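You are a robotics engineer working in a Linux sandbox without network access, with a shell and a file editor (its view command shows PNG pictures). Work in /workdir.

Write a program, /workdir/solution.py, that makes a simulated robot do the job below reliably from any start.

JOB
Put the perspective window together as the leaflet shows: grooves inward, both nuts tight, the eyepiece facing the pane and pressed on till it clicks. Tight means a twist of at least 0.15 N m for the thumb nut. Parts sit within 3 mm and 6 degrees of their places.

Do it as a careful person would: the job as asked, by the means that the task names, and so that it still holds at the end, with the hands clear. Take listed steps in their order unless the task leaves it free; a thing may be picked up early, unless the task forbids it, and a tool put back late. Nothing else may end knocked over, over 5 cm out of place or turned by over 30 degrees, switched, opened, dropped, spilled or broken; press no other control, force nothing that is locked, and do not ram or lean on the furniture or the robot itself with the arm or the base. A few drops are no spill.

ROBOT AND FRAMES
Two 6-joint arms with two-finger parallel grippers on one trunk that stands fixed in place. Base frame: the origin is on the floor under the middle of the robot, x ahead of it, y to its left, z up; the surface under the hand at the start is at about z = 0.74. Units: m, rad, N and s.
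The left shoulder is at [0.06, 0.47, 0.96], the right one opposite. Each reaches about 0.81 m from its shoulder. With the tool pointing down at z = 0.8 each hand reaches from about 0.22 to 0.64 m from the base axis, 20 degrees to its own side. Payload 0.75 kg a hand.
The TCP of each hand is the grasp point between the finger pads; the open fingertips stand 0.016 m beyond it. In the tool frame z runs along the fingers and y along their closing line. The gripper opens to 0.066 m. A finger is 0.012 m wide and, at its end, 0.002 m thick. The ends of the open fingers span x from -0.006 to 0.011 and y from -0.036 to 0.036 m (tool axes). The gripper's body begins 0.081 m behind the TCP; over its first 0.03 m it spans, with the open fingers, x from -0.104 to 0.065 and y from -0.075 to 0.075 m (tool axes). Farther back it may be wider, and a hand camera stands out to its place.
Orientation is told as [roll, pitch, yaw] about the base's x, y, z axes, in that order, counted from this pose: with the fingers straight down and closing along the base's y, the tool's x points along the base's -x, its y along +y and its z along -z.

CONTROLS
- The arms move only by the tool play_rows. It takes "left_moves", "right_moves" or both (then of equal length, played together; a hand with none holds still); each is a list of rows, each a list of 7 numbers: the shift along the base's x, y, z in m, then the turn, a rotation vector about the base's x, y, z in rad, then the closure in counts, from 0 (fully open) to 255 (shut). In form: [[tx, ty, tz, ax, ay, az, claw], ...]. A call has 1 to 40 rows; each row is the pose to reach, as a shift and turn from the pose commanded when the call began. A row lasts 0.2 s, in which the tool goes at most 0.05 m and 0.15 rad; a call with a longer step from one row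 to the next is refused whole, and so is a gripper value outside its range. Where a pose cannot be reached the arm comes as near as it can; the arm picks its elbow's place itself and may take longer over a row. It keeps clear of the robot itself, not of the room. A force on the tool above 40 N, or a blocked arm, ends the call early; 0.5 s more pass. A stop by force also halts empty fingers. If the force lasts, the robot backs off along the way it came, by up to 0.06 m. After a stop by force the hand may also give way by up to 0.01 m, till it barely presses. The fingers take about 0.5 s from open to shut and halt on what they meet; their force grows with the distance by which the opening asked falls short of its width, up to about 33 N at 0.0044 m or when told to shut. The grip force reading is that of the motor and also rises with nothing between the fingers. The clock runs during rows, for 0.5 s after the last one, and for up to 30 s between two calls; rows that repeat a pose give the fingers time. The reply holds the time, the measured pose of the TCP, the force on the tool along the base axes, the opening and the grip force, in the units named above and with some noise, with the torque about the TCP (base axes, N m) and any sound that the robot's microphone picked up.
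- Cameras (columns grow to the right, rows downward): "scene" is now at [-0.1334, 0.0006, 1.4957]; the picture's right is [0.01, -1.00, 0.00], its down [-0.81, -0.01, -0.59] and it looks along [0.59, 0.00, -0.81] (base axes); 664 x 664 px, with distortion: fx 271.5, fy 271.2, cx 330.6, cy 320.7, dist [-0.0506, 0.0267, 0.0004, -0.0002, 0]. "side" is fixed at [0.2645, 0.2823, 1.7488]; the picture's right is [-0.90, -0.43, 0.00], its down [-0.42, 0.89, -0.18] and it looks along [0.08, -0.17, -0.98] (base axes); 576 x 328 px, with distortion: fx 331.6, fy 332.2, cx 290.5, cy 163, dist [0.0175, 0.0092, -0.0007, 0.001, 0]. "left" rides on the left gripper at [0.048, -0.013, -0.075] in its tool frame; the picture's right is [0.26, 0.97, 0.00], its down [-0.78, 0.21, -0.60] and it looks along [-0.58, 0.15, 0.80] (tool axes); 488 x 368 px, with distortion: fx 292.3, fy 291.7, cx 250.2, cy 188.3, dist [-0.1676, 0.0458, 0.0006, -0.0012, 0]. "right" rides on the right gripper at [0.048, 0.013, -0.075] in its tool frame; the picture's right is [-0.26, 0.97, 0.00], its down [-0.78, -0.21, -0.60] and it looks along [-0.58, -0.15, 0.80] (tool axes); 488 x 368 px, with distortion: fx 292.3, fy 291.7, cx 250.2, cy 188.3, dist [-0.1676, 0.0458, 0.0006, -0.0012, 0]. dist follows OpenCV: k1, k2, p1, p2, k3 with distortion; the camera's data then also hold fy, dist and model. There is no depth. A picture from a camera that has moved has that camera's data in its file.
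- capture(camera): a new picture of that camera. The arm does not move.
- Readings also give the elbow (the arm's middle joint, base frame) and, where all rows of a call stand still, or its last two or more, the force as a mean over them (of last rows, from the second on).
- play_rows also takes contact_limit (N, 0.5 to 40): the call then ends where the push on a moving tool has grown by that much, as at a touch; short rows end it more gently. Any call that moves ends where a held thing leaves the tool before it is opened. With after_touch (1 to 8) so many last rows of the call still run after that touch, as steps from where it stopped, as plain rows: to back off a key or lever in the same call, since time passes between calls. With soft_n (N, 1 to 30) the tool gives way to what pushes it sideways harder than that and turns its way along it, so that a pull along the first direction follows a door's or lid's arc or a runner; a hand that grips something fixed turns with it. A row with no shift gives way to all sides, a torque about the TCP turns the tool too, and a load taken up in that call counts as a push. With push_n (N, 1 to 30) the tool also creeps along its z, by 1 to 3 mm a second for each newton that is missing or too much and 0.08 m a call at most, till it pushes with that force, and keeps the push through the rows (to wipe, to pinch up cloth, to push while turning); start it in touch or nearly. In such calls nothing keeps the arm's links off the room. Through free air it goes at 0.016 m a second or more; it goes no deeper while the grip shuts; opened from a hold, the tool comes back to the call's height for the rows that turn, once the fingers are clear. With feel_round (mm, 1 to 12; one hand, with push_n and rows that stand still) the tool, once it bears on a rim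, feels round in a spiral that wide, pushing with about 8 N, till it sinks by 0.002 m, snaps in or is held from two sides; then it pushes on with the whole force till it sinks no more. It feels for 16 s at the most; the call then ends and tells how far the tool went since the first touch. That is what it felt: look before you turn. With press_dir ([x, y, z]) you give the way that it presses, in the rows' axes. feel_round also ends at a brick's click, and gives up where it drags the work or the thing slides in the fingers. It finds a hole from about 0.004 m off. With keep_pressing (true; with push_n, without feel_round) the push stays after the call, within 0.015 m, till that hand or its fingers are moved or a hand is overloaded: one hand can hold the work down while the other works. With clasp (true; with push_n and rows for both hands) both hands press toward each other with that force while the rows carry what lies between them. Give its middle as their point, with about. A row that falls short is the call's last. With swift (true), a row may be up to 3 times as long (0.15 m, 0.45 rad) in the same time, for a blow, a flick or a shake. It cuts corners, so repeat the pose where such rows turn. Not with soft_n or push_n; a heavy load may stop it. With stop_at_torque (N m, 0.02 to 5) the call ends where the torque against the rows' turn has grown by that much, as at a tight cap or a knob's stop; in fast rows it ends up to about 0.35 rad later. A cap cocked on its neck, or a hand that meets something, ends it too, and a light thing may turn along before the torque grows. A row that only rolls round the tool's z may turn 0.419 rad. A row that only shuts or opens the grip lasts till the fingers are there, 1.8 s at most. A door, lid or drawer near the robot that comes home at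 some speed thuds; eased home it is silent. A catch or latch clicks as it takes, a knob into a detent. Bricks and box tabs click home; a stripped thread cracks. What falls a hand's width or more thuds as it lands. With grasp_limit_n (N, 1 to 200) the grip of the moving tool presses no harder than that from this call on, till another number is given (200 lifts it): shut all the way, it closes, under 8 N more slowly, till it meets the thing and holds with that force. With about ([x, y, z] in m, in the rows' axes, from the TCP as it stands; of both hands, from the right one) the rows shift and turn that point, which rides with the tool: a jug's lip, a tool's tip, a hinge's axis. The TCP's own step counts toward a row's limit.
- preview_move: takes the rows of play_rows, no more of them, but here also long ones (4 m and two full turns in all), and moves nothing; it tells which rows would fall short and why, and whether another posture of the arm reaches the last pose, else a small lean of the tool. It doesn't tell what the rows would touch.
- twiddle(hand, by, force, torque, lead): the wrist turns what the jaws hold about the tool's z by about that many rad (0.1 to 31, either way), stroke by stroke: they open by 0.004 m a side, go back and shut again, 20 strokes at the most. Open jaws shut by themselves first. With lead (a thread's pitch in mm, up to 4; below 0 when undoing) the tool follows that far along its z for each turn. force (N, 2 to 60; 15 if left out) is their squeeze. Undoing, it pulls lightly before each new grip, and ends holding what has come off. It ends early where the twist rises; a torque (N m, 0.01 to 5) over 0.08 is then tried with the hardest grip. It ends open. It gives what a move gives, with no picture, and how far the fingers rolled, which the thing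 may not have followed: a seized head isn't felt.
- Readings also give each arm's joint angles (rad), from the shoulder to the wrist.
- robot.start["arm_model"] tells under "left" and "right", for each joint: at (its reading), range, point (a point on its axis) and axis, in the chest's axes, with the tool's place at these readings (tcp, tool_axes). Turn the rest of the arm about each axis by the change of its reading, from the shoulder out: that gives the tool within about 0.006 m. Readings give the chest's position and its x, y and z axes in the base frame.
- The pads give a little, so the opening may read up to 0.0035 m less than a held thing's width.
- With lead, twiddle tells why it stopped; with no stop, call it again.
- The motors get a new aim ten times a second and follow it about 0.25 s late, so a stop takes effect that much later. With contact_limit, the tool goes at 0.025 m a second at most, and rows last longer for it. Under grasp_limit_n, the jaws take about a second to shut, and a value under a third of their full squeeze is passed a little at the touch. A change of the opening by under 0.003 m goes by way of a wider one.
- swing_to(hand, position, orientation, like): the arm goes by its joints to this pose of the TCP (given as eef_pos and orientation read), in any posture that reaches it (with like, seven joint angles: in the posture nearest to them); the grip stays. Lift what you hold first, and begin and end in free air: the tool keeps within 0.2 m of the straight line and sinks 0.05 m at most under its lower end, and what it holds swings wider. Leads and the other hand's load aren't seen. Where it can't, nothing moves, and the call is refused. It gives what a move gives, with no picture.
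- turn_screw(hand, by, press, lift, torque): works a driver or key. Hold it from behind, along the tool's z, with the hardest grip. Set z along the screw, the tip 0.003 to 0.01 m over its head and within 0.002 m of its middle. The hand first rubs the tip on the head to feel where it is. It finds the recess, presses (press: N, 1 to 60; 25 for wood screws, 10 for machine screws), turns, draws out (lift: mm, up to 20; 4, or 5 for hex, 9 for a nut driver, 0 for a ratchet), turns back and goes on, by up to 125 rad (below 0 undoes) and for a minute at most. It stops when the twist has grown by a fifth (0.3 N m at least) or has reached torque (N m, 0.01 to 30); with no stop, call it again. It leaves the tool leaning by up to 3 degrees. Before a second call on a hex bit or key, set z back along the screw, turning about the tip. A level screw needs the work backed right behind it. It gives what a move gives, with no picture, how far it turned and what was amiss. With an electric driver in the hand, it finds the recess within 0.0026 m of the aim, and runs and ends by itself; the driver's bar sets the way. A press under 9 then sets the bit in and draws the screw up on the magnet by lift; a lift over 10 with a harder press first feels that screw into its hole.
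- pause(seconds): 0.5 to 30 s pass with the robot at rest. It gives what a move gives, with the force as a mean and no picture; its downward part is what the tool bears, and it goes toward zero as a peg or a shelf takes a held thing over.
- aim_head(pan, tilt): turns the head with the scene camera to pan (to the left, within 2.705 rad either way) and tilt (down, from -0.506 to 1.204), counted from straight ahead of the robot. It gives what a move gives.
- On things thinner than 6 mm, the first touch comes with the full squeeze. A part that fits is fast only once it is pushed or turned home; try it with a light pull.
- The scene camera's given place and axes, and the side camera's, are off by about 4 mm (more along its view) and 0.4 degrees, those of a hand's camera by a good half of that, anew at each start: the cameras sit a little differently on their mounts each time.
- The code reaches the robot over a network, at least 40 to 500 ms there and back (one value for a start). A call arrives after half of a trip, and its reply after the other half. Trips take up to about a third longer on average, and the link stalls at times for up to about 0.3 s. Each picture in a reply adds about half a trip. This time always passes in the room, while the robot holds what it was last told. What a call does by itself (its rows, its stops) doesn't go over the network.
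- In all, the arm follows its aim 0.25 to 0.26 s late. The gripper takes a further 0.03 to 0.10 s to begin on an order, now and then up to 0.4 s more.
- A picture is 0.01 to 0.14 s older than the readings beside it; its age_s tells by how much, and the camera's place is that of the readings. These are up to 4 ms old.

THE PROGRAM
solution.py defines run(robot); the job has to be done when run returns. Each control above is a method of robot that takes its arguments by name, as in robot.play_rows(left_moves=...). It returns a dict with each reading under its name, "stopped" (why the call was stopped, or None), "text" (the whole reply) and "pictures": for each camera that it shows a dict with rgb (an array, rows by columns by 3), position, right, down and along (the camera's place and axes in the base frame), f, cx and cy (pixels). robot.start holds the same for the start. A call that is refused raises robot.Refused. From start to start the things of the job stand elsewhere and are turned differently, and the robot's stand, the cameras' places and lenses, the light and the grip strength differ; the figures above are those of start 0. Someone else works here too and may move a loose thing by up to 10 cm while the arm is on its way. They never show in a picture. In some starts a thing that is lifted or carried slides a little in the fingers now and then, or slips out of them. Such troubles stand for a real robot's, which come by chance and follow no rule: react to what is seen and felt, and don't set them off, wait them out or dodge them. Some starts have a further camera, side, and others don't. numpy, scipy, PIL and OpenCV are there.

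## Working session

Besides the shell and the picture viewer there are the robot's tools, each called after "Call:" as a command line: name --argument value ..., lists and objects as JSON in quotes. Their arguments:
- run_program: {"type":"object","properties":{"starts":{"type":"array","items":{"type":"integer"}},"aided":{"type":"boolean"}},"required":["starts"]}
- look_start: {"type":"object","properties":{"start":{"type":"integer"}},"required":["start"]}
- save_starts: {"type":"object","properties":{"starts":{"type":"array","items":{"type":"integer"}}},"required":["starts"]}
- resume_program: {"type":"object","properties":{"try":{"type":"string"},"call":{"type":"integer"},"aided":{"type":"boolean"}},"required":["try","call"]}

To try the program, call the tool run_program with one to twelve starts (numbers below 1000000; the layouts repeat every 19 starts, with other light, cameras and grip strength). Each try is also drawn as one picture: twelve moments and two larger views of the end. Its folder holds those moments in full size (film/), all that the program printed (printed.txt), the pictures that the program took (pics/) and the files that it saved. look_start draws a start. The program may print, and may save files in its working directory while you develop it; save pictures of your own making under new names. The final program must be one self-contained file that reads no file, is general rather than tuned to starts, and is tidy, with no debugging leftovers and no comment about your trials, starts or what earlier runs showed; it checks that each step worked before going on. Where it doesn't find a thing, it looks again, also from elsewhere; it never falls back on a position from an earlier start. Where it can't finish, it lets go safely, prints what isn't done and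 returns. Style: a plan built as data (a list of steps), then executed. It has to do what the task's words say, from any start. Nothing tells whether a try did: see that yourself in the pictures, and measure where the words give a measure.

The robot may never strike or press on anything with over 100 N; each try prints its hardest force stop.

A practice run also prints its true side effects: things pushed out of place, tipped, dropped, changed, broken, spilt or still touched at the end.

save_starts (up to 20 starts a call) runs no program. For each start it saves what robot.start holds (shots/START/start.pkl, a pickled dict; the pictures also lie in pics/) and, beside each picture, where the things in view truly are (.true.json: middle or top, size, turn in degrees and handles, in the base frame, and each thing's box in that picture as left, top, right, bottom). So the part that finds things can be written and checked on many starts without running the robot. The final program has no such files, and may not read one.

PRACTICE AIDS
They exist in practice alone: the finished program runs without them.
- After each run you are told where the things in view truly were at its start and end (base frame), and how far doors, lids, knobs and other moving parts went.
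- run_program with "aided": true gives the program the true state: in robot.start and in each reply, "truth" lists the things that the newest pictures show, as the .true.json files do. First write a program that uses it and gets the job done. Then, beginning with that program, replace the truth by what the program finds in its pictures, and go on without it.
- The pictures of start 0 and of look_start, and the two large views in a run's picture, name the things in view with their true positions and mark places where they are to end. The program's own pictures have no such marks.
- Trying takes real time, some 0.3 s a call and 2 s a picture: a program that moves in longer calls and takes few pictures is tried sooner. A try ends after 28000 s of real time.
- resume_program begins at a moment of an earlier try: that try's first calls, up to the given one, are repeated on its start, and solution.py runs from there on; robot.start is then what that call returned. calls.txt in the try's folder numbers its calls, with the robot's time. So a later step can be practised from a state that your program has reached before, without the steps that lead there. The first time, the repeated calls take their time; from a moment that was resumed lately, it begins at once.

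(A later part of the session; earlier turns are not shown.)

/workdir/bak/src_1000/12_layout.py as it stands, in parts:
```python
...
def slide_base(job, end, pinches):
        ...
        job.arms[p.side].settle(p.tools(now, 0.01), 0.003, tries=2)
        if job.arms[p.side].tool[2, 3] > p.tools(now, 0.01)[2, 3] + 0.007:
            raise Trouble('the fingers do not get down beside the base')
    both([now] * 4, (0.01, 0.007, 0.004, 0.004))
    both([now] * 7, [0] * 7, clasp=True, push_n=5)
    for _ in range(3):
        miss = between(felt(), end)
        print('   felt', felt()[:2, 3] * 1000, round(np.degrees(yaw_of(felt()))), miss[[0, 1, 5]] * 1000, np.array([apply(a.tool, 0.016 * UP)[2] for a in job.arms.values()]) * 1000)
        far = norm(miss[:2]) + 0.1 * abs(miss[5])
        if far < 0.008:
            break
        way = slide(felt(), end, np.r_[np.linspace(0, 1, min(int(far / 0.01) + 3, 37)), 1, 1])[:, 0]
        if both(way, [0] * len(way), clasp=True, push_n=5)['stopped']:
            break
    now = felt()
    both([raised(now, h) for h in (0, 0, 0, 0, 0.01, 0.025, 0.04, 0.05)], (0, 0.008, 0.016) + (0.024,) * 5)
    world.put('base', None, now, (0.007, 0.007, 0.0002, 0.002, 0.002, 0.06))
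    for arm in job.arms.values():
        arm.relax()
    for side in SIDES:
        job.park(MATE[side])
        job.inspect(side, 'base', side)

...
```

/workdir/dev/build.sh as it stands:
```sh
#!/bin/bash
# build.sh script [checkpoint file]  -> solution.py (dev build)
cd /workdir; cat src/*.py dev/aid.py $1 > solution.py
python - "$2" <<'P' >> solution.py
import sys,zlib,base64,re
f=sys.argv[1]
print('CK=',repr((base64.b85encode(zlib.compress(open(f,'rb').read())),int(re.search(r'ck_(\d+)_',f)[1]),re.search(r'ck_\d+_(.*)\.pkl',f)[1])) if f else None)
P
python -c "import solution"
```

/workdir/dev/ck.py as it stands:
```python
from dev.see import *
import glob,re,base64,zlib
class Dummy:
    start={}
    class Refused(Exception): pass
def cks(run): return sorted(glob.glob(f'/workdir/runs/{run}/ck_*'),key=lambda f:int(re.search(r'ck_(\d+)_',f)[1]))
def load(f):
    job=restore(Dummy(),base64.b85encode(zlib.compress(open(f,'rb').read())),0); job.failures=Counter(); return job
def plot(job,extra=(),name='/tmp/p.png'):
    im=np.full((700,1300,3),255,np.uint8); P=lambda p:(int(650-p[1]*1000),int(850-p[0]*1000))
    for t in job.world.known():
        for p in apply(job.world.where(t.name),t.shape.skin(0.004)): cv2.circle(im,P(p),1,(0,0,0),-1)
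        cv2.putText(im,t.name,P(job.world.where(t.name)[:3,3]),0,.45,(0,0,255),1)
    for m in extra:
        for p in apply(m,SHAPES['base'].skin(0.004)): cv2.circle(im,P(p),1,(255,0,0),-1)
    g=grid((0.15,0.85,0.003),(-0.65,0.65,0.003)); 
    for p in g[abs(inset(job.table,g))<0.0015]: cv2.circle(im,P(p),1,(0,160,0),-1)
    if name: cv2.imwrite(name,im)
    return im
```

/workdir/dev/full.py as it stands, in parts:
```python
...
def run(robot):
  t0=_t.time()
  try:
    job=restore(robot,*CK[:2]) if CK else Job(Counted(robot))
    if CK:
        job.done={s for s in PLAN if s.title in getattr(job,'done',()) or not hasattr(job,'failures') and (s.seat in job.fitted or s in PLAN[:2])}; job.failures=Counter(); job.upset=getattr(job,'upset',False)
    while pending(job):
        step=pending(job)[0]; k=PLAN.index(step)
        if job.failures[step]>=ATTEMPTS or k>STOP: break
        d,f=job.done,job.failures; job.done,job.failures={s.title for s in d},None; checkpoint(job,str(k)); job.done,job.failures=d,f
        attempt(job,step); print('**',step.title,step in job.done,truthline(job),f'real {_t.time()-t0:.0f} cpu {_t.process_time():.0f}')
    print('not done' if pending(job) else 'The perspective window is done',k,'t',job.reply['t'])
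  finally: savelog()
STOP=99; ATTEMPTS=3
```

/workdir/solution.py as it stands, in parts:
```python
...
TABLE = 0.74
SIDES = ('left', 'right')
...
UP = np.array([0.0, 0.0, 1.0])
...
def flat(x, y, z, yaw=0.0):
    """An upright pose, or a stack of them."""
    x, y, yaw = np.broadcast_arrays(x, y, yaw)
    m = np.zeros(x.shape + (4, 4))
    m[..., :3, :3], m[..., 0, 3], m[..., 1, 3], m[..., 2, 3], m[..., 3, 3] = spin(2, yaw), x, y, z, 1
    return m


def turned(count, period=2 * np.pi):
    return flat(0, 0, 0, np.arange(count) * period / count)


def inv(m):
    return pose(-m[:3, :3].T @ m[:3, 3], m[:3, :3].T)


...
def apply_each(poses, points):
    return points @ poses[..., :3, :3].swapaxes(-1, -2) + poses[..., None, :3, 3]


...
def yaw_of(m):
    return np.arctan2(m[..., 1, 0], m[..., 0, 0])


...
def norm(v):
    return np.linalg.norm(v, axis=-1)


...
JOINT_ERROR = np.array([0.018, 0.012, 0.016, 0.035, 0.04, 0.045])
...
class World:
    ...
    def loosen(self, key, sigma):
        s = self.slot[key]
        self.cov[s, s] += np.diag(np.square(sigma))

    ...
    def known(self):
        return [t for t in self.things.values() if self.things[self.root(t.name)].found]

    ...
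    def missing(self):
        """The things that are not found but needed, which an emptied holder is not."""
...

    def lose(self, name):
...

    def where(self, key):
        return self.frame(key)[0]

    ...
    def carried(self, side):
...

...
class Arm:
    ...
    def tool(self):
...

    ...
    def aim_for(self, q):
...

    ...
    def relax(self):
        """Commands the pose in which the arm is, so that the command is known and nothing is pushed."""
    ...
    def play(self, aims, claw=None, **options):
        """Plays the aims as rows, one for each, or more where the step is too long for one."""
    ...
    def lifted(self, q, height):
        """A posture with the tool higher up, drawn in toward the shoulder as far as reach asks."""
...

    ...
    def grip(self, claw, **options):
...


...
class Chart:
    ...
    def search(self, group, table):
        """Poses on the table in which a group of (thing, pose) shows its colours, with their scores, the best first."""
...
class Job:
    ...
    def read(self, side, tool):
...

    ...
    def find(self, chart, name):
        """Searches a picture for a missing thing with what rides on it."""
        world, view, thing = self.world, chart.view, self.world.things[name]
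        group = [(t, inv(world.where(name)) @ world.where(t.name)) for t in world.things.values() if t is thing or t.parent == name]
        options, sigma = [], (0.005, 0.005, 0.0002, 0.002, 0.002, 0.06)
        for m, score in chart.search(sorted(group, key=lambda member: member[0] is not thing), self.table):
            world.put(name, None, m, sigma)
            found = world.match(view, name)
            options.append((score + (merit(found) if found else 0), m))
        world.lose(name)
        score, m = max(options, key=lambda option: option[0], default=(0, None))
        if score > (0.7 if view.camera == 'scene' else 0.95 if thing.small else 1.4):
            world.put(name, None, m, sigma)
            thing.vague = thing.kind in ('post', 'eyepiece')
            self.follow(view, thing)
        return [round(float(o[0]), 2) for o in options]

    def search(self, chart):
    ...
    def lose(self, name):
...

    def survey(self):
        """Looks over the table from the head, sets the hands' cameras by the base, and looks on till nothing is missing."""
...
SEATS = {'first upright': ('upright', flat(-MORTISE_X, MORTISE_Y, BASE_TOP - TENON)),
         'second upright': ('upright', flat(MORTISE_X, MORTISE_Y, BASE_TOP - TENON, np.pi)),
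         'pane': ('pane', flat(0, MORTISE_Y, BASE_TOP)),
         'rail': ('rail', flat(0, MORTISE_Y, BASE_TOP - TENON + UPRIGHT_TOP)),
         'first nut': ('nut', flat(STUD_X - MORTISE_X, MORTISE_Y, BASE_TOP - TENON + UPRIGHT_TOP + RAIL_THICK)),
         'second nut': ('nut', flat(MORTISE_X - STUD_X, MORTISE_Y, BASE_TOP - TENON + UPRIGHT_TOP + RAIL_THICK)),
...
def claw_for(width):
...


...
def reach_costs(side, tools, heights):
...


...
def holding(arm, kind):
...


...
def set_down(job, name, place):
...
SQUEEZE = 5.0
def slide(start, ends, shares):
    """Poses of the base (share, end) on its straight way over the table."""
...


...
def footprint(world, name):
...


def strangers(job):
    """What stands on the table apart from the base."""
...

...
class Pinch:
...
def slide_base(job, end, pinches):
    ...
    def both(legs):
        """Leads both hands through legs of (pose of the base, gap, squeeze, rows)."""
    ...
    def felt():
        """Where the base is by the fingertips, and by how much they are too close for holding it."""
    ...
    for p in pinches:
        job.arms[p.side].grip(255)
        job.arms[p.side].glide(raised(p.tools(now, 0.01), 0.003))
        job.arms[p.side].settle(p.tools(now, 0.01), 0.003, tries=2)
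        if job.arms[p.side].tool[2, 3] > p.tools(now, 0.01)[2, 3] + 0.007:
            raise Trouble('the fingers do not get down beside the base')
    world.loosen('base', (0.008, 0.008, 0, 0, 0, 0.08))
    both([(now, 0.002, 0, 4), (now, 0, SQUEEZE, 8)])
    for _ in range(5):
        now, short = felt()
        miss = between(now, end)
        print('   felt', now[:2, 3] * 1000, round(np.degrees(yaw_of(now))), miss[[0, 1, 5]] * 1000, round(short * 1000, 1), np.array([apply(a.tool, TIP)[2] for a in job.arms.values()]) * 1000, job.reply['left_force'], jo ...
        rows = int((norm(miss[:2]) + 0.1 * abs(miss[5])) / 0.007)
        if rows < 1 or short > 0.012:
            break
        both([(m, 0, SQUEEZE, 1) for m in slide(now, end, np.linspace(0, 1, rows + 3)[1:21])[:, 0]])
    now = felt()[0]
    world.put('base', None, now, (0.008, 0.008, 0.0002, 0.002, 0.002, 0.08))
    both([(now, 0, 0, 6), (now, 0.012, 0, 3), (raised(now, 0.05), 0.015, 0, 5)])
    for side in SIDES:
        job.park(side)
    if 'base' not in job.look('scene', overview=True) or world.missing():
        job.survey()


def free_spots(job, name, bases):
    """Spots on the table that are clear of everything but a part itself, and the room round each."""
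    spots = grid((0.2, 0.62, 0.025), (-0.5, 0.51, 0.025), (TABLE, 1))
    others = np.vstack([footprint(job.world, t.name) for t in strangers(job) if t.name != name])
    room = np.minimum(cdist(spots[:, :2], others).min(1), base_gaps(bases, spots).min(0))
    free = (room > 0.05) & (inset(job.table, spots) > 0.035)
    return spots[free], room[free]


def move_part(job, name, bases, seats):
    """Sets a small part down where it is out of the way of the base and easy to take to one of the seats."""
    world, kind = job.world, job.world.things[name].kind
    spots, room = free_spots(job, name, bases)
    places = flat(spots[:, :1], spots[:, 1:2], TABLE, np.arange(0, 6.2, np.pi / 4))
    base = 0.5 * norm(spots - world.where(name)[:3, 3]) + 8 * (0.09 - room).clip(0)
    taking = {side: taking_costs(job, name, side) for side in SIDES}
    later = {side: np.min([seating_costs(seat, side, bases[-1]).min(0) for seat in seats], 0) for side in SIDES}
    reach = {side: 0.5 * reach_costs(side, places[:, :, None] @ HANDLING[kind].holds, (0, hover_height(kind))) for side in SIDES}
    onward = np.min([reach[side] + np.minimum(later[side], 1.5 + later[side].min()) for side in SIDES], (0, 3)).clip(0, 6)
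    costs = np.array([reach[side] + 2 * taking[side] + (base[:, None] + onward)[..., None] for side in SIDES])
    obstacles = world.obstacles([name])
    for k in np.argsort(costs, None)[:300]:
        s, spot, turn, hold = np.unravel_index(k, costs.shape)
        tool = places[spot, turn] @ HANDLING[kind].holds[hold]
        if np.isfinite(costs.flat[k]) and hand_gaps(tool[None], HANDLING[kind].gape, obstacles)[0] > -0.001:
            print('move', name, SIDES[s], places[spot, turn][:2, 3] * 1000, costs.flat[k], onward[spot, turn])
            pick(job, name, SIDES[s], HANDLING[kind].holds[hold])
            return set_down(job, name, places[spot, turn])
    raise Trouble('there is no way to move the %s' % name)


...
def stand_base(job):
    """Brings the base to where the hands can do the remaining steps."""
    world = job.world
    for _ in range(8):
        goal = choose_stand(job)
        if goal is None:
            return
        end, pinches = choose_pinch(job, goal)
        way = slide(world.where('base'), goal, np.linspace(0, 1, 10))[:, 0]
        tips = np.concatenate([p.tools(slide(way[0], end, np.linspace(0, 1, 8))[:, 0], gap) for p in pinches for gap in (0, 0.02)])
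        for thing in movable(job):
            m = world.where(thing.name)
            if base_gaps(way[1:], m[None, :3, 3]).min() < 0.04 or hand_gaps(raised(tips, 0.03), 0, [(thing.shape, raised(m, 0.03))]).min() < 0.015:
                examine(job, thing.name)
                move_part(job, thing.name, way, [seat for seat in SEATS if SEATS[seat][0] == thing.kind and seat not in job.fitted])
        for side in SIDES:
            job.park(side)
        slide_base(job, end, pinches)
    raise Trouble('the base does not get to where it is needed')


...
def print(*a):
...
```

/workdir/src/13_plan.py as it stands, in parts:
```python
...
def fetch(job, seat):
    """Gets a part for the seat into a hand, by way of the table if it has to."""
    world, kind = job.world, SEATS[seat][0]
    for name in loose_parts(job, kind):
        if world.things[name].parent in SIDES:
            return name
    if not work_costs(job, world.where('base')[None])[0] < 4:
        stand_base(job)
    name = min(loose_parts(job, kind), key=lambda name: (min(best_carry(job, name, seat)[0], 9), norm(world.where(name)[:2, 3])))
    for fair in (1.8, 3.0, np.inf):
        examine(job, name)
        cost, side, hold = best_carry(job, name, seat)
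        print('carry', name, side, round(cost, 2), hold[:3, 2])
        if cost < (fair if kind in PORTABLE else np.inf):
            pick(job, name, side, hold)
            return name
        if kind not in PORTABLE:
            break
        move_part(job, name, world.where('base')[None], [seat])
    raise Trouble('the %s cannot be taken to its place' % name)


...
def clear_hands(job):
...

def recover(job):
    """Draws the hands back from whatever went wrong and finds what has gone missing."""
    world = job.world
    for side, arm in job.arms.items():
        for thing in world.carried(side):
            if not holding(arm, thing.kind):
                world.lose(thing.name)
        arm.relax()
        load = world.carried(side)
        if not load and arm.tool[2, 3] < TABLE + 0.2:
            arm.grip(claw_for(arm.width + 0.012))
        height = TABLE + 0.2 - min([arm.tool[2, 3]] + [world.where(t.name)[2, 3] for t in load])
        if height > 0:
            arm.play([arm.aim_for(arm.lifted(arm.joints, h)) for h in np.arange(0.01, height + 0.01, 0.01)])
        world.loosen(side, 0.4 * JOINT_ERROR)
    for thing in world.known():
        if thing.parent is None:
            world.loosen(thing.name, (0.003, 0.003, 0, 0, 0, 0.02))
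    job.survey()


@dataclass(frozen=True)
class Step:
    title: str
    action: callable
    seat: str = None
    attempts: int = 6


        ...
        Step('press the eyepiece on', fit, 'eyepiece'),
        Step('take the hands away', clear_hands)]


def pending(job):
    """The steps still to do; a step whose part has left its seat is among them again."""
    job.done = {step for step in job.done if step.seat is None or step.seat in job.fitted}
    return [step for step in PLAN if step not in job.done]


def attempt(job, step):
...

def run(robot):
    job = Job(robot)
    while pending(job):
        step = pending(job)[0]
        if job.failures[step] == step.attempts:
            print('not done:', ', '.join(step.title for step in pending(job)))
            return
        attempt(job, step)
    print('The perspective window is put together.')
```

Call:
run_program --starts '[97,98,105,108]' --aided true

```text
start 97: the program ran to its end; ended at 159 s after 58 calls; force stops 0; side effects: none; picture: runs/034_start97/film.png
truly, at the start (base frame, m): window base middle [0.525, -0.036, 0.751], turned -21.0 degrees; grooved upright middle [0.59, 0.43, 0.825], turned 160.0 degrees; grooved upright middle [0.571, 0.378, 0.825], turned 160.0 degrees; grid pane middle [0.529, -0.282, 0.805], turned -107.0 degrees; top rail middle [0.406, -0.32, 0.759], turned -88.0 degrees; sight post middle [0.519, 0.215, 0.769], turned -138.0 degrees; thumb nut middle [0.434, 0.442, 0.747], turned 61.0 degrees; thumb nut middle [0.607, 0.117, 0.747], turned -176.0 degrees; eyepiece middle [0.348, -0.145, 0.76], turned -109.0 degrees; rail rest middle [0.406, -0.32, 0.747], turned -88.0 degrees; pane holder middle [0.529, -0.282, 0.753], turned -107.0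 degrees
truly, at the end (base frame, m): window base middle [0.422, 0.053, 0.751], turned 89.0 degrees; grooved upright middle [0.59, 0.43, 0.825], turned 160.0 degrees; grooved upright middle [0.571, 0.378, 0.825], turned 160.0 degrees; grid pane middle [0.529, -0.282, 0.805], turned -107.0 degrees; top rail middle [0.406, -0.32, 0.759], turned -88.0 degrees; sight post middle [0.519, 0.215, 0.769], turned -138.0 degrees; thumb nut middle [0.434, 0.442, 0.747], turned 61.0 degrees; thumb nut middle [0.607, 0.117, 0.747], turned -176.0 degrees; eyepiece middle [0.348, -0.145, 0.76], turned -109.0 degrees; rail rest middle [0.406, -0.32, 0.747], turned -88.0 degrees; pane holder middle [0.529, -0.282, 0.753], turned -107.0 degrees; upright holder middle [0.571, 0.378, 0.751], turned -110.0 degrees
not done 2 t 154.4

start 98: the program ran to its end; ended at 365 s after 132 calls; force stops 0; side effects: none; picture: runs/034_start98/film.png
truly, at the start (base frame, m): window base middle [0.444, 0.099, 0.751], turned -83.0 degrees; grooved upright middle [0.505, 0.446, 0.825], turned 176.0 degrees; grooved upright middle [0.501, 0.391, 0.825], turned 176.0 degrees; grid pane middle [0.614, -0.251, 0.805], turned -94.0 degrees; top rail middle [0.487, -0.264, 0.759], turned -119.0 degrees; sight post middle [0.655, 0.352, 0.769], turned 84.0 degrees; thumb nut middle [0.529, 0.506, 0.747], turned 53.0 degrees; thumb nut middle [0.591, 0.153, 0.747], turned -68.0 degrees; eyepiece middle [0.436, -0.131, 0.76], turned -25.0 degrees; upright holder middle [0.501, 0.391, 0.751], turned -94.0 degrees; rail rest middle [0.487, -0.264, 0.747], turned -119.0 degrees; pane holder middle [0.614, -0.251, 0.753], turned -94.0 degrees
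truly, at the end (base frame, m): window base middle [0.416, 0.03, 0.751], turned 84.0 degrees; grooved upright middle [0.505, 0.446, 0.825], turned 176.0 degrees; grooved upright middle [0.501, 0.391, 0.825], turned 176.0 degrees; grid pane middle [0.614, -0.251, 0.805], turned -94.0 degrees; top rail middle [0.487, -0.264, 0.759], turned -119.0 degrees; sight post middle [0.655, 0.352, 0.769], turned 84.0 degrees; thumb nut middle [0.529, 0.506, 0.747], turned 53.0 degrees; thumb nut middle [0.606, 0.251, 0.747], turned -18.0 degrees; eyepiece middle [0.407, -0.175, 0.76], turned 90.0 degrees; upright holder middle [0.501, 0.391, 0.751], turned -94.0 degrees; rail rest middle [0.487, -0.264, 0.747], turned -119.0 degrees
not done 2 t 358.3

start 105: the program ran to its end; ended at 278 s after 104 calls; force stops 0; side effects: none; picture: runs/034_start105/film.png
truly, at the start (base frame, m): window base middle [0.499, -0.076, 0.751], turned -89.0 degrees; grooved upright middle [0.463, 0.264, 0.825], turned 153.0 degrees; grooved upright middle [0.438, 0.215, 0.825], turned 153.0 degrees; grid pane middle [0.576, -0.312, 0.805], turned -66.0 degrees; top rail middle [0.365, -0.338, 0.759], turned -52.0 degrees; sight post middle [0.323, -0.102, 0.769], turned 48.0 degrees; thumb nut middle [0.334, 0.36, 0.747], turned 107.0 degrees; thumb nut middle [0.446, 0.34, 0.747], turned 35.0 degrees; eyepiece middle [0.545, 0.08, 0.76], turned 47.0 degrees; upright holder middle [0.438, 0.215, 0.751], turned -117.0 degrees; rail rest middle [0.365, -0.338, 0.747], turned -52.0 degrees; pane holder middle [0.576, -0.312, 0.753], turned -66.0 degrees
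truly, at the end (base frame, m): window base middle [0.433, -0.035, 0.751], turned 51.0 degrees; grooved upright middle [0.463, 0.264, 0.825], turned 153.0 degrees; grooved upright middle [0.438, 0.215, 0.825], turned 153.0 degrees; grid pane middle [0.576, -0.312, 0.805], turned -66.0 degrees; top rail middle [0.365, -0.338, 0.759], turned -52.0 degrees; sight post middle [0.497, -0.476, 0.769], turned 0.0 degrees; thumb nut middle [0.334, 0.36, 0.747], turned 107.0 degrees; thumb nut middle [0.446, 0.34, 0.747], turned 35.0 degrees; eyepiece middle [0.322, 0.075, 0.76], turned 90.0 degrees; rail rest middle [0.365, -0.338, 0.747], turned -52.0 degrees; upright holder middle [0.438, 0.215, 0.751], turned -117.0 degrees; pane holder middle [0.576, -0.312, 0.753], turned -66.0 degrees
not done 2 t 271.4

start 108: the program ran to its end; ended at 165 s after 56 calls; force stops 0; side effects: none; picture: runs/034_start108/film.png
truly, at the start (base frame, m): window base middle [0.515, -0.078, 0.751], turned -90.0 degrees; grooved upright middle [0.552, 0.35, 0.825], turned -170.0 degrees; grooved upright middle [0.561, 0.296, 0.825], turned -170.0 degrees; grid pane middle [0.5, -0.296, 0.805], turned -85.0 degrees; top rail middle [0.332, -0.262, 0.759], turned -97.0 degrees; sight post middle [0.381, 0.149, 0.769], turned -14.0 degrees; thumb nut middle [0.441, 0.173, 0.747], turned -57.0 degrees; thumb nut middle [0.52, 0.146, 0.747], turned -81.0 degrees; eyepiece middle [0.31, 0.202, 0.76], turned 23.0 degrees; rail rest middle [0.332, -0.262, 0.747], turned -97.0 degrees; pane holder middle [0.5, -0.296, 0.753], turned -85.0 degrees; upright holder middle [0.561, 0.296, 0.751], turned -80.0 degrees
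truly, at the end (base frame, m): window base middle [0.387, -0.002, 0.751], turned -90.0 degrees; grooved upright middle [0.552, 0.35, 0.825], turned -170.0 degrees; grooved upright middle [0.561, 0.296, 0.825], turned -170.0 degrees; grid pane middle [0.5, -0.296, 0.805], turned -85.0 degrees; top rail middle [0.332, -0.262, 0.759], turned -97.0 degrees; sight post middle [0.375, 0.275, 0.769], turned -46.0 degrees; thumb nut middle [0.441, 0.173, 0.747], turned -57.0 degrees; thumb nut middle [0.52, 0.146, 0.747], turned -81.0 degrees; eyepiece middle [0.31, 0.202, 0.76], turned 23.0 degrees; rail rest middle [0.332, -0.262, 0.747], turned -97.0 degrees; pane holder middle [0.5, -0.296, 0.753], turned -85.0 degrees; upright holder middle [0.561, 0.296, 0.751], turned -80.0 degrees
not done 2 t 158.8
```

```bash
cd /workdir; for s in 97 98 105 108; do echo "=== $s"; grep -v checkpoint runs/034_start$s/debug.txt | sed 's/\([0-9]\.[0-9][0-9]\)[0-9]*/\1/g' | cut -c1-170 | tail -n +2; done
```

```text
=== 97
stand inf 4.60 [400.  25.] 90.0
   felt [527.2 -38.9] -22 [-113.4    9.6 1562.4] -8.5 [751.  749.3] [-3.9, 18.4, 5.6] [-10.0, -17.5, 8.6]
   felt [488.6 -16.1] 11 [-56.4  40.1 985.3] -8.6 [751.4 749.5] [9.7, 2.0, -3.8] [-8.8, -18.6, 7.4]
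   felt [455.    2.3] 47 [-13.   28.3 364.5] -12.0 [745.9 749.7] [-13.2, 22.1, 6.5] [-1.1, -18.6, 6.1]
   felt [448.    5.8] 57 [ -6.9  22.4 186.4] -15.6 [745.6 750.1] [-14.0, 20.1, 6.2] [2.1, -16.5, 2.6]
   felt [445.4   5.8] 59 [ -4.9  20.3 158. ] -16.3 [745.6 750.1] [-12.3, 17.8, 3.8] [2.2, -17.5, 5.4]
stand inf 3.51 [420.  50.] 90.0
   felt [465.1  20.4] 51 [ -5.6  53.7 685.7] -15.3 [756.2 747.1] [3.8, 15.3, 10.9] [-12.4, -15.4, 4.0]
   felt [424.6  51.8] 85 [-2.2  4.5 85. ] -10.1 [757.2 746.1] [11.1, 5.5, 3.4] [-10.8, -21.3, 4.9]
   felt [424.6  51.6] 86 [-1.9  4.5 77.6] -10.2 [757.  746.4] [11.2, 6.1, 3.4] [-9.7, -19.4, 1.9]
   felt [425.2  51.6] 86 [-1.9  5.1 69.4] -10.3 [757.  746.6] [10.4, 6.4, 3.3] [-1.5, -10.1, -2.8]
   felt [425.5  51.4] 86 [-1.7  5.4 63.2] -10.2 [757.1 747.1] [10.6, 7.2, 3.7] [-2.4, -11.2, -3.6]
stand 2.16 2.16 [423.9  50.5] 89.36
** set the base within reach True base [422.  53.] 89 est [-2.5 -1.9  6.4] real 163 cpu 25
not done 2 t 154.4
=== 98
stand inf 4.53 [420.  50.] 90.0
   felt [438.1  99.6] -82 [ 16.3  -7.3 893.4] -12.8 [748.4 751. ] [-9.0, 19.0, 10.1] [-8.0, -22.0, 9.3]
   felt [444.3  79.8] -36 [-10.6  -4.3  89.6] -17.7 [748.3 751.4] [-15.5, 21.8, 9.1] [-2.9, -19.5, 4.4]
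   felt [444.4  79.4] -36 [-10.9  -4.1  85.8] -17.7 [748.3 751.5] [-8.5, 13.6, 5.8] [-1.9, -20.4, 5.1]
   felt [444.   79.5] -35 [-10.6  -3.7  77.6] -17.7 [748.7 751.8] [-6.5, 8.2, 3.2] [-0.7, -19.2, 4.6]
   felt [440.6  77.4] -33 [-9.   0.2 41.2] -18.4 [748.8 752. ] [-3.6, 2.3, -0.4] [-1.2, -20.7, 4.5]
stand inf 4.71 [420.  50.] 90.0
   felt [440.4  79.8] -31 [  0.1 -10.8 640.8] -7.3 [752.3 747.6] [-2.6, 17.6, 4.9] [-13.4, -21.0, 5.9]
   felt [437.4  81.4] -7 [ -1.2 -11.2 216.6] -9.9 [753.4 748.2] [15.8, 5.9, -3.6] [-14.4, -22.9, 7.4]
   felt [439.4  80.3] -4 [ -3.8 -10.2 170.4] -9.8 [753.5 748.2] [14.8, 6.3, -3.6] [-12.3, -20.1, 5.1]
   felt [438.8  80.3] -4 [ -3.4 -10.  159.4] -9.9 [753.4 748.2] [13.8, 6.5, -4.1] [6.1, -0.6, 1.2]
   felt [438.6  79.9] -3 [ -3.2  -9.6 151.6] -9.9 [753.4 748.2] [10.5, 7.7, -1.0] [4.4, -4.4, -1.6]
stand inf 4.05 [420.  50.] 90.0
   felt [442.   79.3] 0 [ -7.2  -9.3 472.5] -9.8 [750.7 749.4] [-3.0, 15.0, 7.5] [-3.8, -15.2, 7.1]
   felt [439.6  79.7] 21 [-8.  -7.2 98.5] -10.5 [751.2 749.2] [8.4, 4.4, -3.5] [-9.6, -24.3, 6.1]
   felt [439.8  78.9] 22 [-8.  -6.3 80.3] -10.6 [751.3 749.5] [9.5, 4.4, -4.3] [5.2, -9.6, 0.7]
   felt [439.5  78.3] 23 [-7.5 -5.8 73.9] -10.8 [751.2 749.6] [7.9, 4.3, -2.4] [12.5, -2.4, -3.6]
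   felt [439.3  77.7] 23 [-7.1 -5.2 61.5] -10.7 [751.4 749.7] [6.4, 5.7, -0.7] [13.1, 0.0, -4.3]
stand inf 3.64 [420.  25.] 90.0
move nut 1 left [600. 250.] 0.31 0.06
move eyepiece right [ 400. -175.] 0.66 0.58
   felt [443.2  76.7] 26 [ -43.3  -36.5 1122.9] -10.9 [751.2 746.3] [14.2, 4.0, -5.3] [-12.3, -9.1, 5.8]
   felt [425.4  41.2] 71 [-17.   -0.2 333.9] -7.4 [751.8 745.8] [15.8, 3.8, -5.4] [4.0, 1.9, -6.2]
   felt [420.6  29. ] 85 [-4.1  0.3 91.2] -8.2 [752.3 746. ] [12.2, 5.3, -5.5] [-8.7, -16.0, 4.1]
   felt [421.3  27.3] 86 [-2.4  1.2 61.4] -7.9 [752.4 746.4] [10.3, 5.3, -2.6] [-2.4, -9.5, 0.3]
   felt [421.5  26.5] 87 [-1.6  1.5 57.2] -7.8 [752.5 746.3] [8.5, 5.9, -1.5] [-3.3, -9.5, -2.9]
stand 2.02 2.02 [411.3  28.7] 83.80
** set the base within reach True base [416.  30.] 84 est [-1.8  4.6 -3.4] real 360 cpu 51
not done 2 t 358.3
=== 105
stand inf 5.04 [420. -50.] 59.99
move post right [ 500. -475.] 0.35 0.15
move eyepiece left [325.  75.] 1.98 0.09
   felt [503.2 -77.2] -89 [ -7.8 -27.  779.2] -14.7 [749.3 751.5] [-6.7, 20.3, 8.5] [-2.9, -15.6, 10.2]
   felt [482.5 -75.3] -47 [-8.3 -1.  48.1] -19.8 [747.4 752.7] [-1.2, 2.4, -3.7] [-2.3, -18.6, 5.6]
   felt [482.1 -75.1] -46 [-7.9 -0.9 40.1] -20.5 [747.7 752.8] [1.9, -2.5, -4.2] [1.3, -16.6, 4.8]
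   felt [482.  -75.1] -46 [-7.9 -0.8 40.1] -20.5 [747.7 752.9] [3.0, -3.5, -4.3] [0.2, -17.9, 3.8]
   felt [482.  -74.9] -46 [-7.7 -0.8 36.1] -20.5 [747.7 752.9] [2.3, -1.7, -2.8] [-0.4, -17.5, 5.0]
stand inf 3.39 [420. -50.] 59.99
move eyepiece left [325.  75.] 0.34 0.09
   felt [490.9 -62. ] -49 [ -55.6  -45.6 1901.9] -7.6 [752.1 749.3] [11.5, 5.2, -4.8] [-18.0, -15.7, 8.6]
   felt [457.8 -48.8] -3 [ -37.7   -3.4 1104.7] -7.0 [750.8 746.6] [11.9, 1.3, -7.7] [-11.2, -15.6, 3.1]
   felt [431.4 -52. ] 47 [ -6.3   9.8 223.6] -9.9 [747.1 749. ] [-2.7, 4.8, -0.2] [-0.8, -16.0, 2.6]
   felt [423.6 -52.4] 56 [-0.   4.3 65.3] -10.4 [747.8 748.8] [-4.7, 4.5, -3.7] [-1.2, -15.9, 1.4]
   felt [421.9 -52.6] 57 [ 1.2  3.  52.6] -10.2 [747.8 748.7] [-7.3, 5.0, -0.9] [0.3, -12.9, 1.6]
stand 1.80 1.80 [435.6 -35.6] 50.46
** set the base within reach True base [433. -35.] 51 est [ 1.2 -2.4 -9.3] real 286 cpu 48
not done 2 t 271.4
=== 108
stand inf 3.18 [380.  -0.] -90.00
move post left [375. 275.] 0.15 0.08
   felt [516.5 -78.7] -91 [ -77.  -137.4   12. ] -13.0 [750.2 750. ] [1.7, 11.6, 7.9] [-6.6, -17.4, 9.0]
   felt [410.5 -15.7] -91 [-15.2 -30.7  13.7] -9.2 [750.5 750.7] [9.2, 1.7, -5.3] [8.7, -2.9, -3.6]
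   felt [386.9  -0.2] -90 [-0.2 -6.9 -8.7] -9.0 [750.7 750.9] [7.9, 1.0, -5.1] [7.2, -3.9, -2.0]
   felt [386.5  -0.1] -90 [-0.1 -6.5 -7.9] -8.9 [750.8 751. ] [7.2, 4.6, -4.4] [8.1, -1.8, -2.7]
   felt [386.1  -0. ] -90 [-0.1 -6.1 -6.4] -8.9 [750.7 751.1] [7.2, 3.4, -4.7] [6.0, -6.9, -1.6]
stand 1.86 1.86 [387.9  -1.7] -90.15
** set the base within reach True base [387.  -2.] -90 est [-0.3  0.9 -2.7] real 159 cpu 33
not done 2 t 158.8
```

```bash
cd /workdir; cat dev/slides.py; grep -c MOVED runs/033_start*/debug.txt; grep MOVED runs/033_start*/debug.txt runs/028*/debug.txt runs/029*/debug.txt 2>/dev/null | grep -v "MOVED base" | cut -c1-150
```

```text
from dev.see import *
import sys
np.set_printoptions(precision=0,suppress=True,linewidth=200)
CZ={'upright':.0775,'pane':.0595,'rail':.005,'nut':.007,'post':.029,'eyepiece':.02}
for run in sys.argv[1:]:
    L=loadlog(run); out=[]; last=None
    for i,e in enumerate(L):
        s=e['before']; names=list(s['th']); held=[(n,p,a) for n,(p,a,*_) in s['th'].items() if p in SIDES]
        if not held: last=None
        for n,p,a in held:
            if e.get('truth'):
                k=6+names.index(n); kind=n.rstrip(' 12'); tool=forward(p,s['rd'][p]+s['x'][6*SIDES.index(p):][:6])
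                m=tool@a@nudge(s['x'][6*k:6*k+6])
                c=[t for t in e['truth'] if TN.get(t['name'],t['name'])==kind]
                if not c: continue
                t=min(c,key=lambda t:norm(np.array(t['centre'])-m[:3,3]))
                d=apply(inv(tool),t['centre'])*1000; d0=apply(inv(tool),apply(m,(0,0,CZ[kind])))*1000
                if norm(d-d0)>45: continue
                if last is None or last[0]!=n: out.append([n,d,[]]); 
                out[-1][2].append(round(float(d[2]-out[-1][1][2]))); last=(n,d)
    print(run,'; '.join(f"{n} {z[-1]}"+(f"{z}" if max(map(abs,z))>3 else '') for n,d,z in out))
runs/033_start100/debug.txt:1
runs/033_start101/debug.txt:1
runs/033_start103/debug.txt:3
runs/033_start104/debug.txt:0
runs/033_start105/debug.txt:0
runs/033_start106/debug.txt:0
runs/033_start107/debug.txt:0
runs/033_start95/debug.txt:6
runs/033_start96/debug.txt:0
runs/033_start97/debug.txt:0
runs/033_start98/debug.txt:4
runs/033_start99/debug.txt:1
runs/033_start100/debug.txt:   MOVED upright 2 [  1.5   3.    0.2  28.3 -14.3   0.7] 0.45 0.67
runs/033_start101/debug.txt:   MOVED nut 1 [-1.2 -0.9 -0.7  0.3 -2.1  0. ] 0.62 0.73
runs/033_start103/debug.txt:   MOVED upright 2 [-15.7  -0.5   4.6  -2.2 168.7   2.3] 0.59 0.78
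runs/033_start103/debug.txt:   MOVED upright 2 [  1.3   0.1  -1.2   0.7 -23.8   0.9] 0.57 0.65
runs/033_start103/debug.txt:   MOVED upright 2 [ 2.2  0.2 -2.9  0.2  1.   0. ] 0.71 0.83
runs/033_start95/debug.txt:   MOVED upright 1 [-0.5 -0.4 -0.1 -6.1  5.7  1.5] 0.7 0.79
runs/033_start95/debug.txt:   MOVED pane holder [ 11.2 -26.1  -3.5 -44.8  -7.    7.1] 0.31 0.8
runs/033_start95/debug.txt:   MOVED rail rest [-6.3 19.   1.1  3.2 -0.9  8.9] 0.26 0.89
runs/033_start95/debug.txt:   MOVED rail rest [  5.6 -10.1  -0.   -0.1  -0.1 -16.3] 0.07 0.78
runs/033_start95/debug.txt:   MOVED pane holder [ 2.8 -0.1 -0.2 -0.1 -0.1  4.4] 0.46 0.82
runs/033_start99/debug.txt:   MOVED upright 1 [  3.    0.2  -0.5   0.6 -32.4   0. ] 0.38 0.62
```

```bash
cd /workdir; python dev/slides.py $(cd runs; ls -d 028* 029* 033* 034*) | cut -c1-420
```

```text
028_start0 post -1; eyepiece 1; nut 1 -2; upright 2 -2; upright 1 1; pane 6[0, 7, 7, 6, 6]; rail 0
028_start15 
028_start25 upright 1 2; upright 2 4[0, 4, 5, 5, 4]; pane 13[0, 27, 27, 27, 26, 12, 12, 12, 13, 13]
028_start7 
029_start15 nut 1 -1
029_start25 upright 1 1; upright 2 -1; pane 1; rail 0; nut 1 -1
029_start44 upright 1 0; upright 2 2; pane 1; rail 0; nut 1 0
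029_start7 upright 2 0; upright 1 -1; pane 4[0, 5, 4, 4, 4, 4, 4, 4, 4, 5, 4, 4, 4, 4, 5, 4, 4]; rail -1; nut 1 1; nut 2 -1
033_start100 nut 1 0; upright 1 0; upright 2 0; pane 1; rail 1; nut 1 0; nut 2 1; post -1; eyepiece 0
033_start101 upright 1 2; upright 2 0; pane 1; rail 1; nut 1 -2; nut 1 0
033_start103 post -1; nut 2 -1; post 0; upright 2 -2[0, -1, -1, -2, -2, -2, -2, -2, -2, -5, -5, -5, -5, -3, -3, -3, -3, -3, -4, -4, -3, -4, -4, -4, -3, -4, 0, -2, -2, -2, -1, -2, -2, -2]
033_start104 nut 2 1; upright 1 1[0, 0, 0, 0, 0, 0, 0, 4, 4, 3, 0, 1, 1, 1, 1, 1, 1]; upright 2 -4[0, -4, -3, -3, -3, -4, -4, -4, -4, -4, -4]; pane -4[0, -4, -4, -4, -4, -5, -5, -4, -4, -4, -4, -5, -5, -4, -4, -4, -4, -4, -4]; rail 0; nut 2 0; nut 1 10[0, 10]; nut 1 0; post -2; eyepiece -1
033_start105 post 0
033_start106 eyepiece 0; upright 1 -1; upright 2 1; pane 0; rail 1; nut 1 0; nut 1 1; nut 1 0; nut 1 0; nut 1 0; nut 1 1; nut 1 0; nut 1 0; nut 1 0
033_start107 nut 1 0; post 0; upright 1 -2; upright 2 1
033_start95 nut 1 0; post -2; eyepiece -1; upright 1 -2; upright 2 0; pane 3[0, 3, 3, 3, 3, 3, 3, 3, 3, 4, 3, 3, 3, 4, 4, 4, 4, 1, 3, 3, 5, 4, 3, 3, 4, 4, 3, 3, 3, 3, 3, 3, 2, 4, 4, 4, 3, 3, 3, 3, 3, 3, 3, 3, 3, 3, 3, 3, 3]; rail 1; nut 1 -5[0, 0, 0, 1, 1, 0, 0, 0, 0, 0, 0, -1, -1, -2, -2, -1, -2, -1, -2, -2, -2, -2, -2, -2, -2, -2, -2, -3, -1, -2, -2, -2, -2, -2, -4, -2, -2, -1, -2, -2, -2, -3, -2, -9, -9, -10, -10,
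033_start96 nut 2 0; eyepiece 1; upright 2 3[0, 0, 1, 1, 0, 7, 7, 6, 6, 1, 1, 2, 2, 3, 3]; upright 1 -2; pane -1; rail 4[0, 2, 3, 3, 2, 3, 3, 3, 3, 3, 4]; nut 2 0; nut 1 -1
033_start97 
033_start98 upright 2 -2[0, -2, -2, -1, -1, -1, -1, -2, -3, -3, -2, -3, -4, -4, -5, -4, -4, -3, -3, -3, -2, -2]; upright 1 1; pane 7[0, -1, 1, 7, 7, 7, 8, 7, 7, 8, 8, 8, 8, 8, 8, 7, 7]; rail 1; nut 2 1; nut 1 0; nut 1 1; post 0; eyepiece -1
033_start99 nut 2 0; post 1; eyepiece 2; upright 1 1; upright 2 0; pane -1; rail 0; nut 2 -2; nut 2 -1; nut 1 -1; post 0; eyepiece 0
034_start105 post 1; eyepiece 1; eyepiece 0
034_start108 post 0
034_start97 
034_start98 nut 1 1; eyepiece 0
```

```bash
cd /workdir; python - <<'E'
from dev.ed import *
import re,glob
sub('12','''    for _ in range(5):
        now, short = felt()''','''    for _ in range(4):
        now, short = felt()''')
cut('12',"        rows = int((norm(miss[:2])","    now = felt()[0]",'''        far = norm(miss[:2]) + 0.1 * abs(miss[5])
        if far < 0.007 or short > 0.012:
            break
        # The base trails behind the hands, so they aim a little beyond.
        shares = np.arange(0.007, far + 0.014, 0.007)[:20] / far
        both([(m, 0, SQUEEZE, 1) for m in slide(now, end, shares)[:, 0]])
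''')
sub('12','''def free_spots(job, name, bases):
    """Spots on the table that are clear of everything but a part itself, and the room round each."""''','''def free_spots(job, name, bases, avoid=()):
    """Spots on the table that are clear of everything but a part itself, and the room round each."""''')
sub('12',"others = np.vstack([footprint(job.world, t.name) for t in strangers(job) if t.name != name])","others = np.vstack([*avoid, *(footprint(job.world, t.name) for t in strangers(job) if t.name != name)])")
sub('12',"def move_part(job, name, bases, seats):","def move_part(job, name, seats, bases, avoid=()):")
sub('12',"spots, room = free_spots(job, name, bases)","spots, room = free_spots(job, name, bases, avoid)")
sub('12',"""                move_part(job, thing.name, way, [seat for seat in SEATS if SEATS[seat][0] == thing.kind and seat not in job.fitted])""",
"""                seats = [seat for seat in SEATS if SEATS[seat][0] == thing.kind and seat not in job.fitted]
                move_part(job, thing.name, seats, way, apply_each(tips, np.outer((0.016, -0.04), UP))[..., :2])""")
sub('13',"move_part(job, name, world.where('base')[None], [seat])","move_part(job, name, [seat], world.where('base')[None])")
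cut('13','def recover(job):','@dataclass','''def draw_back(job):
    """Lifts the hands straight off whatever they are at; fingers that hold no part let go first."""
    world = job.world
    for side, arm in job.arms.items():
        for thing in world.carried(side):
            if not holding(arm, thing.kind):
                world.lose(thing.name)
        arm.relax()
        load = world.carried(side)
        if not load and arm.tool[2, 3] < TABLE + 0.2 and arm.width > 0.002:
            arm.grip(claw_for(arm.width + 0.012))
        height = TABLE + 0.2 - min([arm.tool[2, 3]] + [world.where(t.name)[2, 3] for t in load])
        if height > 0:
            arm.play([arm.aim_for(arm.lifted(arm.joints, h)) for h in np.arange(0.01, height + 0.01, 0.01)])
        world.loosen(side, 0.4 * JOINT_ERROR)


def recover(job):
    """Draws the hands back from whatever went wrong and finds what has gone missing."""
    draw_back(job)
    for thing in job.world.known():
        if thing.parent is None:
            job.world.loosen(thing.name, (0.003, 0.003, 0, 0, 0, 0.02))
    job.survey()


def let_go(job):
    """Sets down what is still in a hand, on a free spot of the table, and takes the hands away."""
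    world = job.world
    draw_back(job)
    for side in SIDES:
        for thing in world.carried(side):
            spots, room = free_spots(job, thing.name, world.where('base')[None])
            places = flat(spots[:, :1], spots[:, 1:2], TABLE, yaw_of(turned(8)))
            tools = places @ inv(world.where(thing.name)) @ world.where(side)
            costs = reach_costs(side, tools, (0, 0.05)) - 30 * room.clip(0, 0.12)[:, None]
            set_down(job, thing.name, places.reshape(-1, 4, 4)[costs.argmin()])
    clear_hands(job)


''')
cut('13','def run(robot):',None,'''def run(robot):
    job = Job(robot)
    while pending(job) and job.failures[pending(job)[0]] < ATTEMPTS:
        attempt(job, pending(job)[0])
    if not pending(job):
        print('The perspective window is put together.')
        return
    print('Not done: %s.' % '; '.join(step.title for step in pending(job)))
    try:
        let_go(job)
    except (Trouble, robot.Refused) as trouble:
        print('The hands are not clear: %s' % trouble)
''')
sub('13',"    seat: str = None\n    attempts: int = 6\n","    seat: str = None\n")
sub('13',"def pending(job):","@@")
s=open('src/13_plan.py').read().replace("clear_hands)]\n\n\n@@","clear_hands)]\nATTEMPTS = 7\n\n\ndef pending(job):"); open('src/13_plan.py','w').write(s)
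sub('09',"        return [round(float(o[0]), 2) for o in options]\n","        return [round(float(o[0]), 2) for o in options]  # dev\n")
for f in sorted(glob.glob('src/*.py')):
    L=open(f).read().split('\n')
    for i,l in enumerate(L):
        if l.strip().startswith('print(') and not re.search("'%s: %s'|Not done|perspective window|hands are not",l) and not l.endswith('# dev'): L[i]=l+'  # dev'
    open(f,'w').write('\n'.join(L))
s=open('dev/full.py').read().replace("t',job.reply['t'])\n","t',job.reply['t'])\n    if pending(job) and STOP==99: let_go(job)\n").replace('ATTEMPTS=3','ATTEMPTS=4'); open('dev/full.py','w').write(s)
E
cat > dev/clean.sh <<'E'
#!/bin/bash
# final build
cd /workdir; cat src/*.py | grep -v '# dev$' | python -c "import sys; print(sys.stdin.read().rstrip())" > solution.py; python -c "import solution" && wc -l solution.py
E
chmod +x dev/clean.sh; dev/clean.sh; python -m pyflakes solution.py 2>&1 | head; grep -c "# dev" src/*.py | tr '\n' ' '; dev/build.sh dev/full.py; cp -r src bak/src_1210
```

```text
2157 solution.py
python3.13: No module named pyflakes
src/01_geometry.py:0 src/02_kinematics.py:0 src/03_shape.py:0 src/04_parts.py:0 src/05_view.py:0 src/06_world.py:0 src/07_arm.py:0 src/08_search.py:0 src/09_job.py:2 src/10_hands.py:0 src/11_fitting.py:5 src/12_layout.py:3 src/13_plan.py:1 
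```

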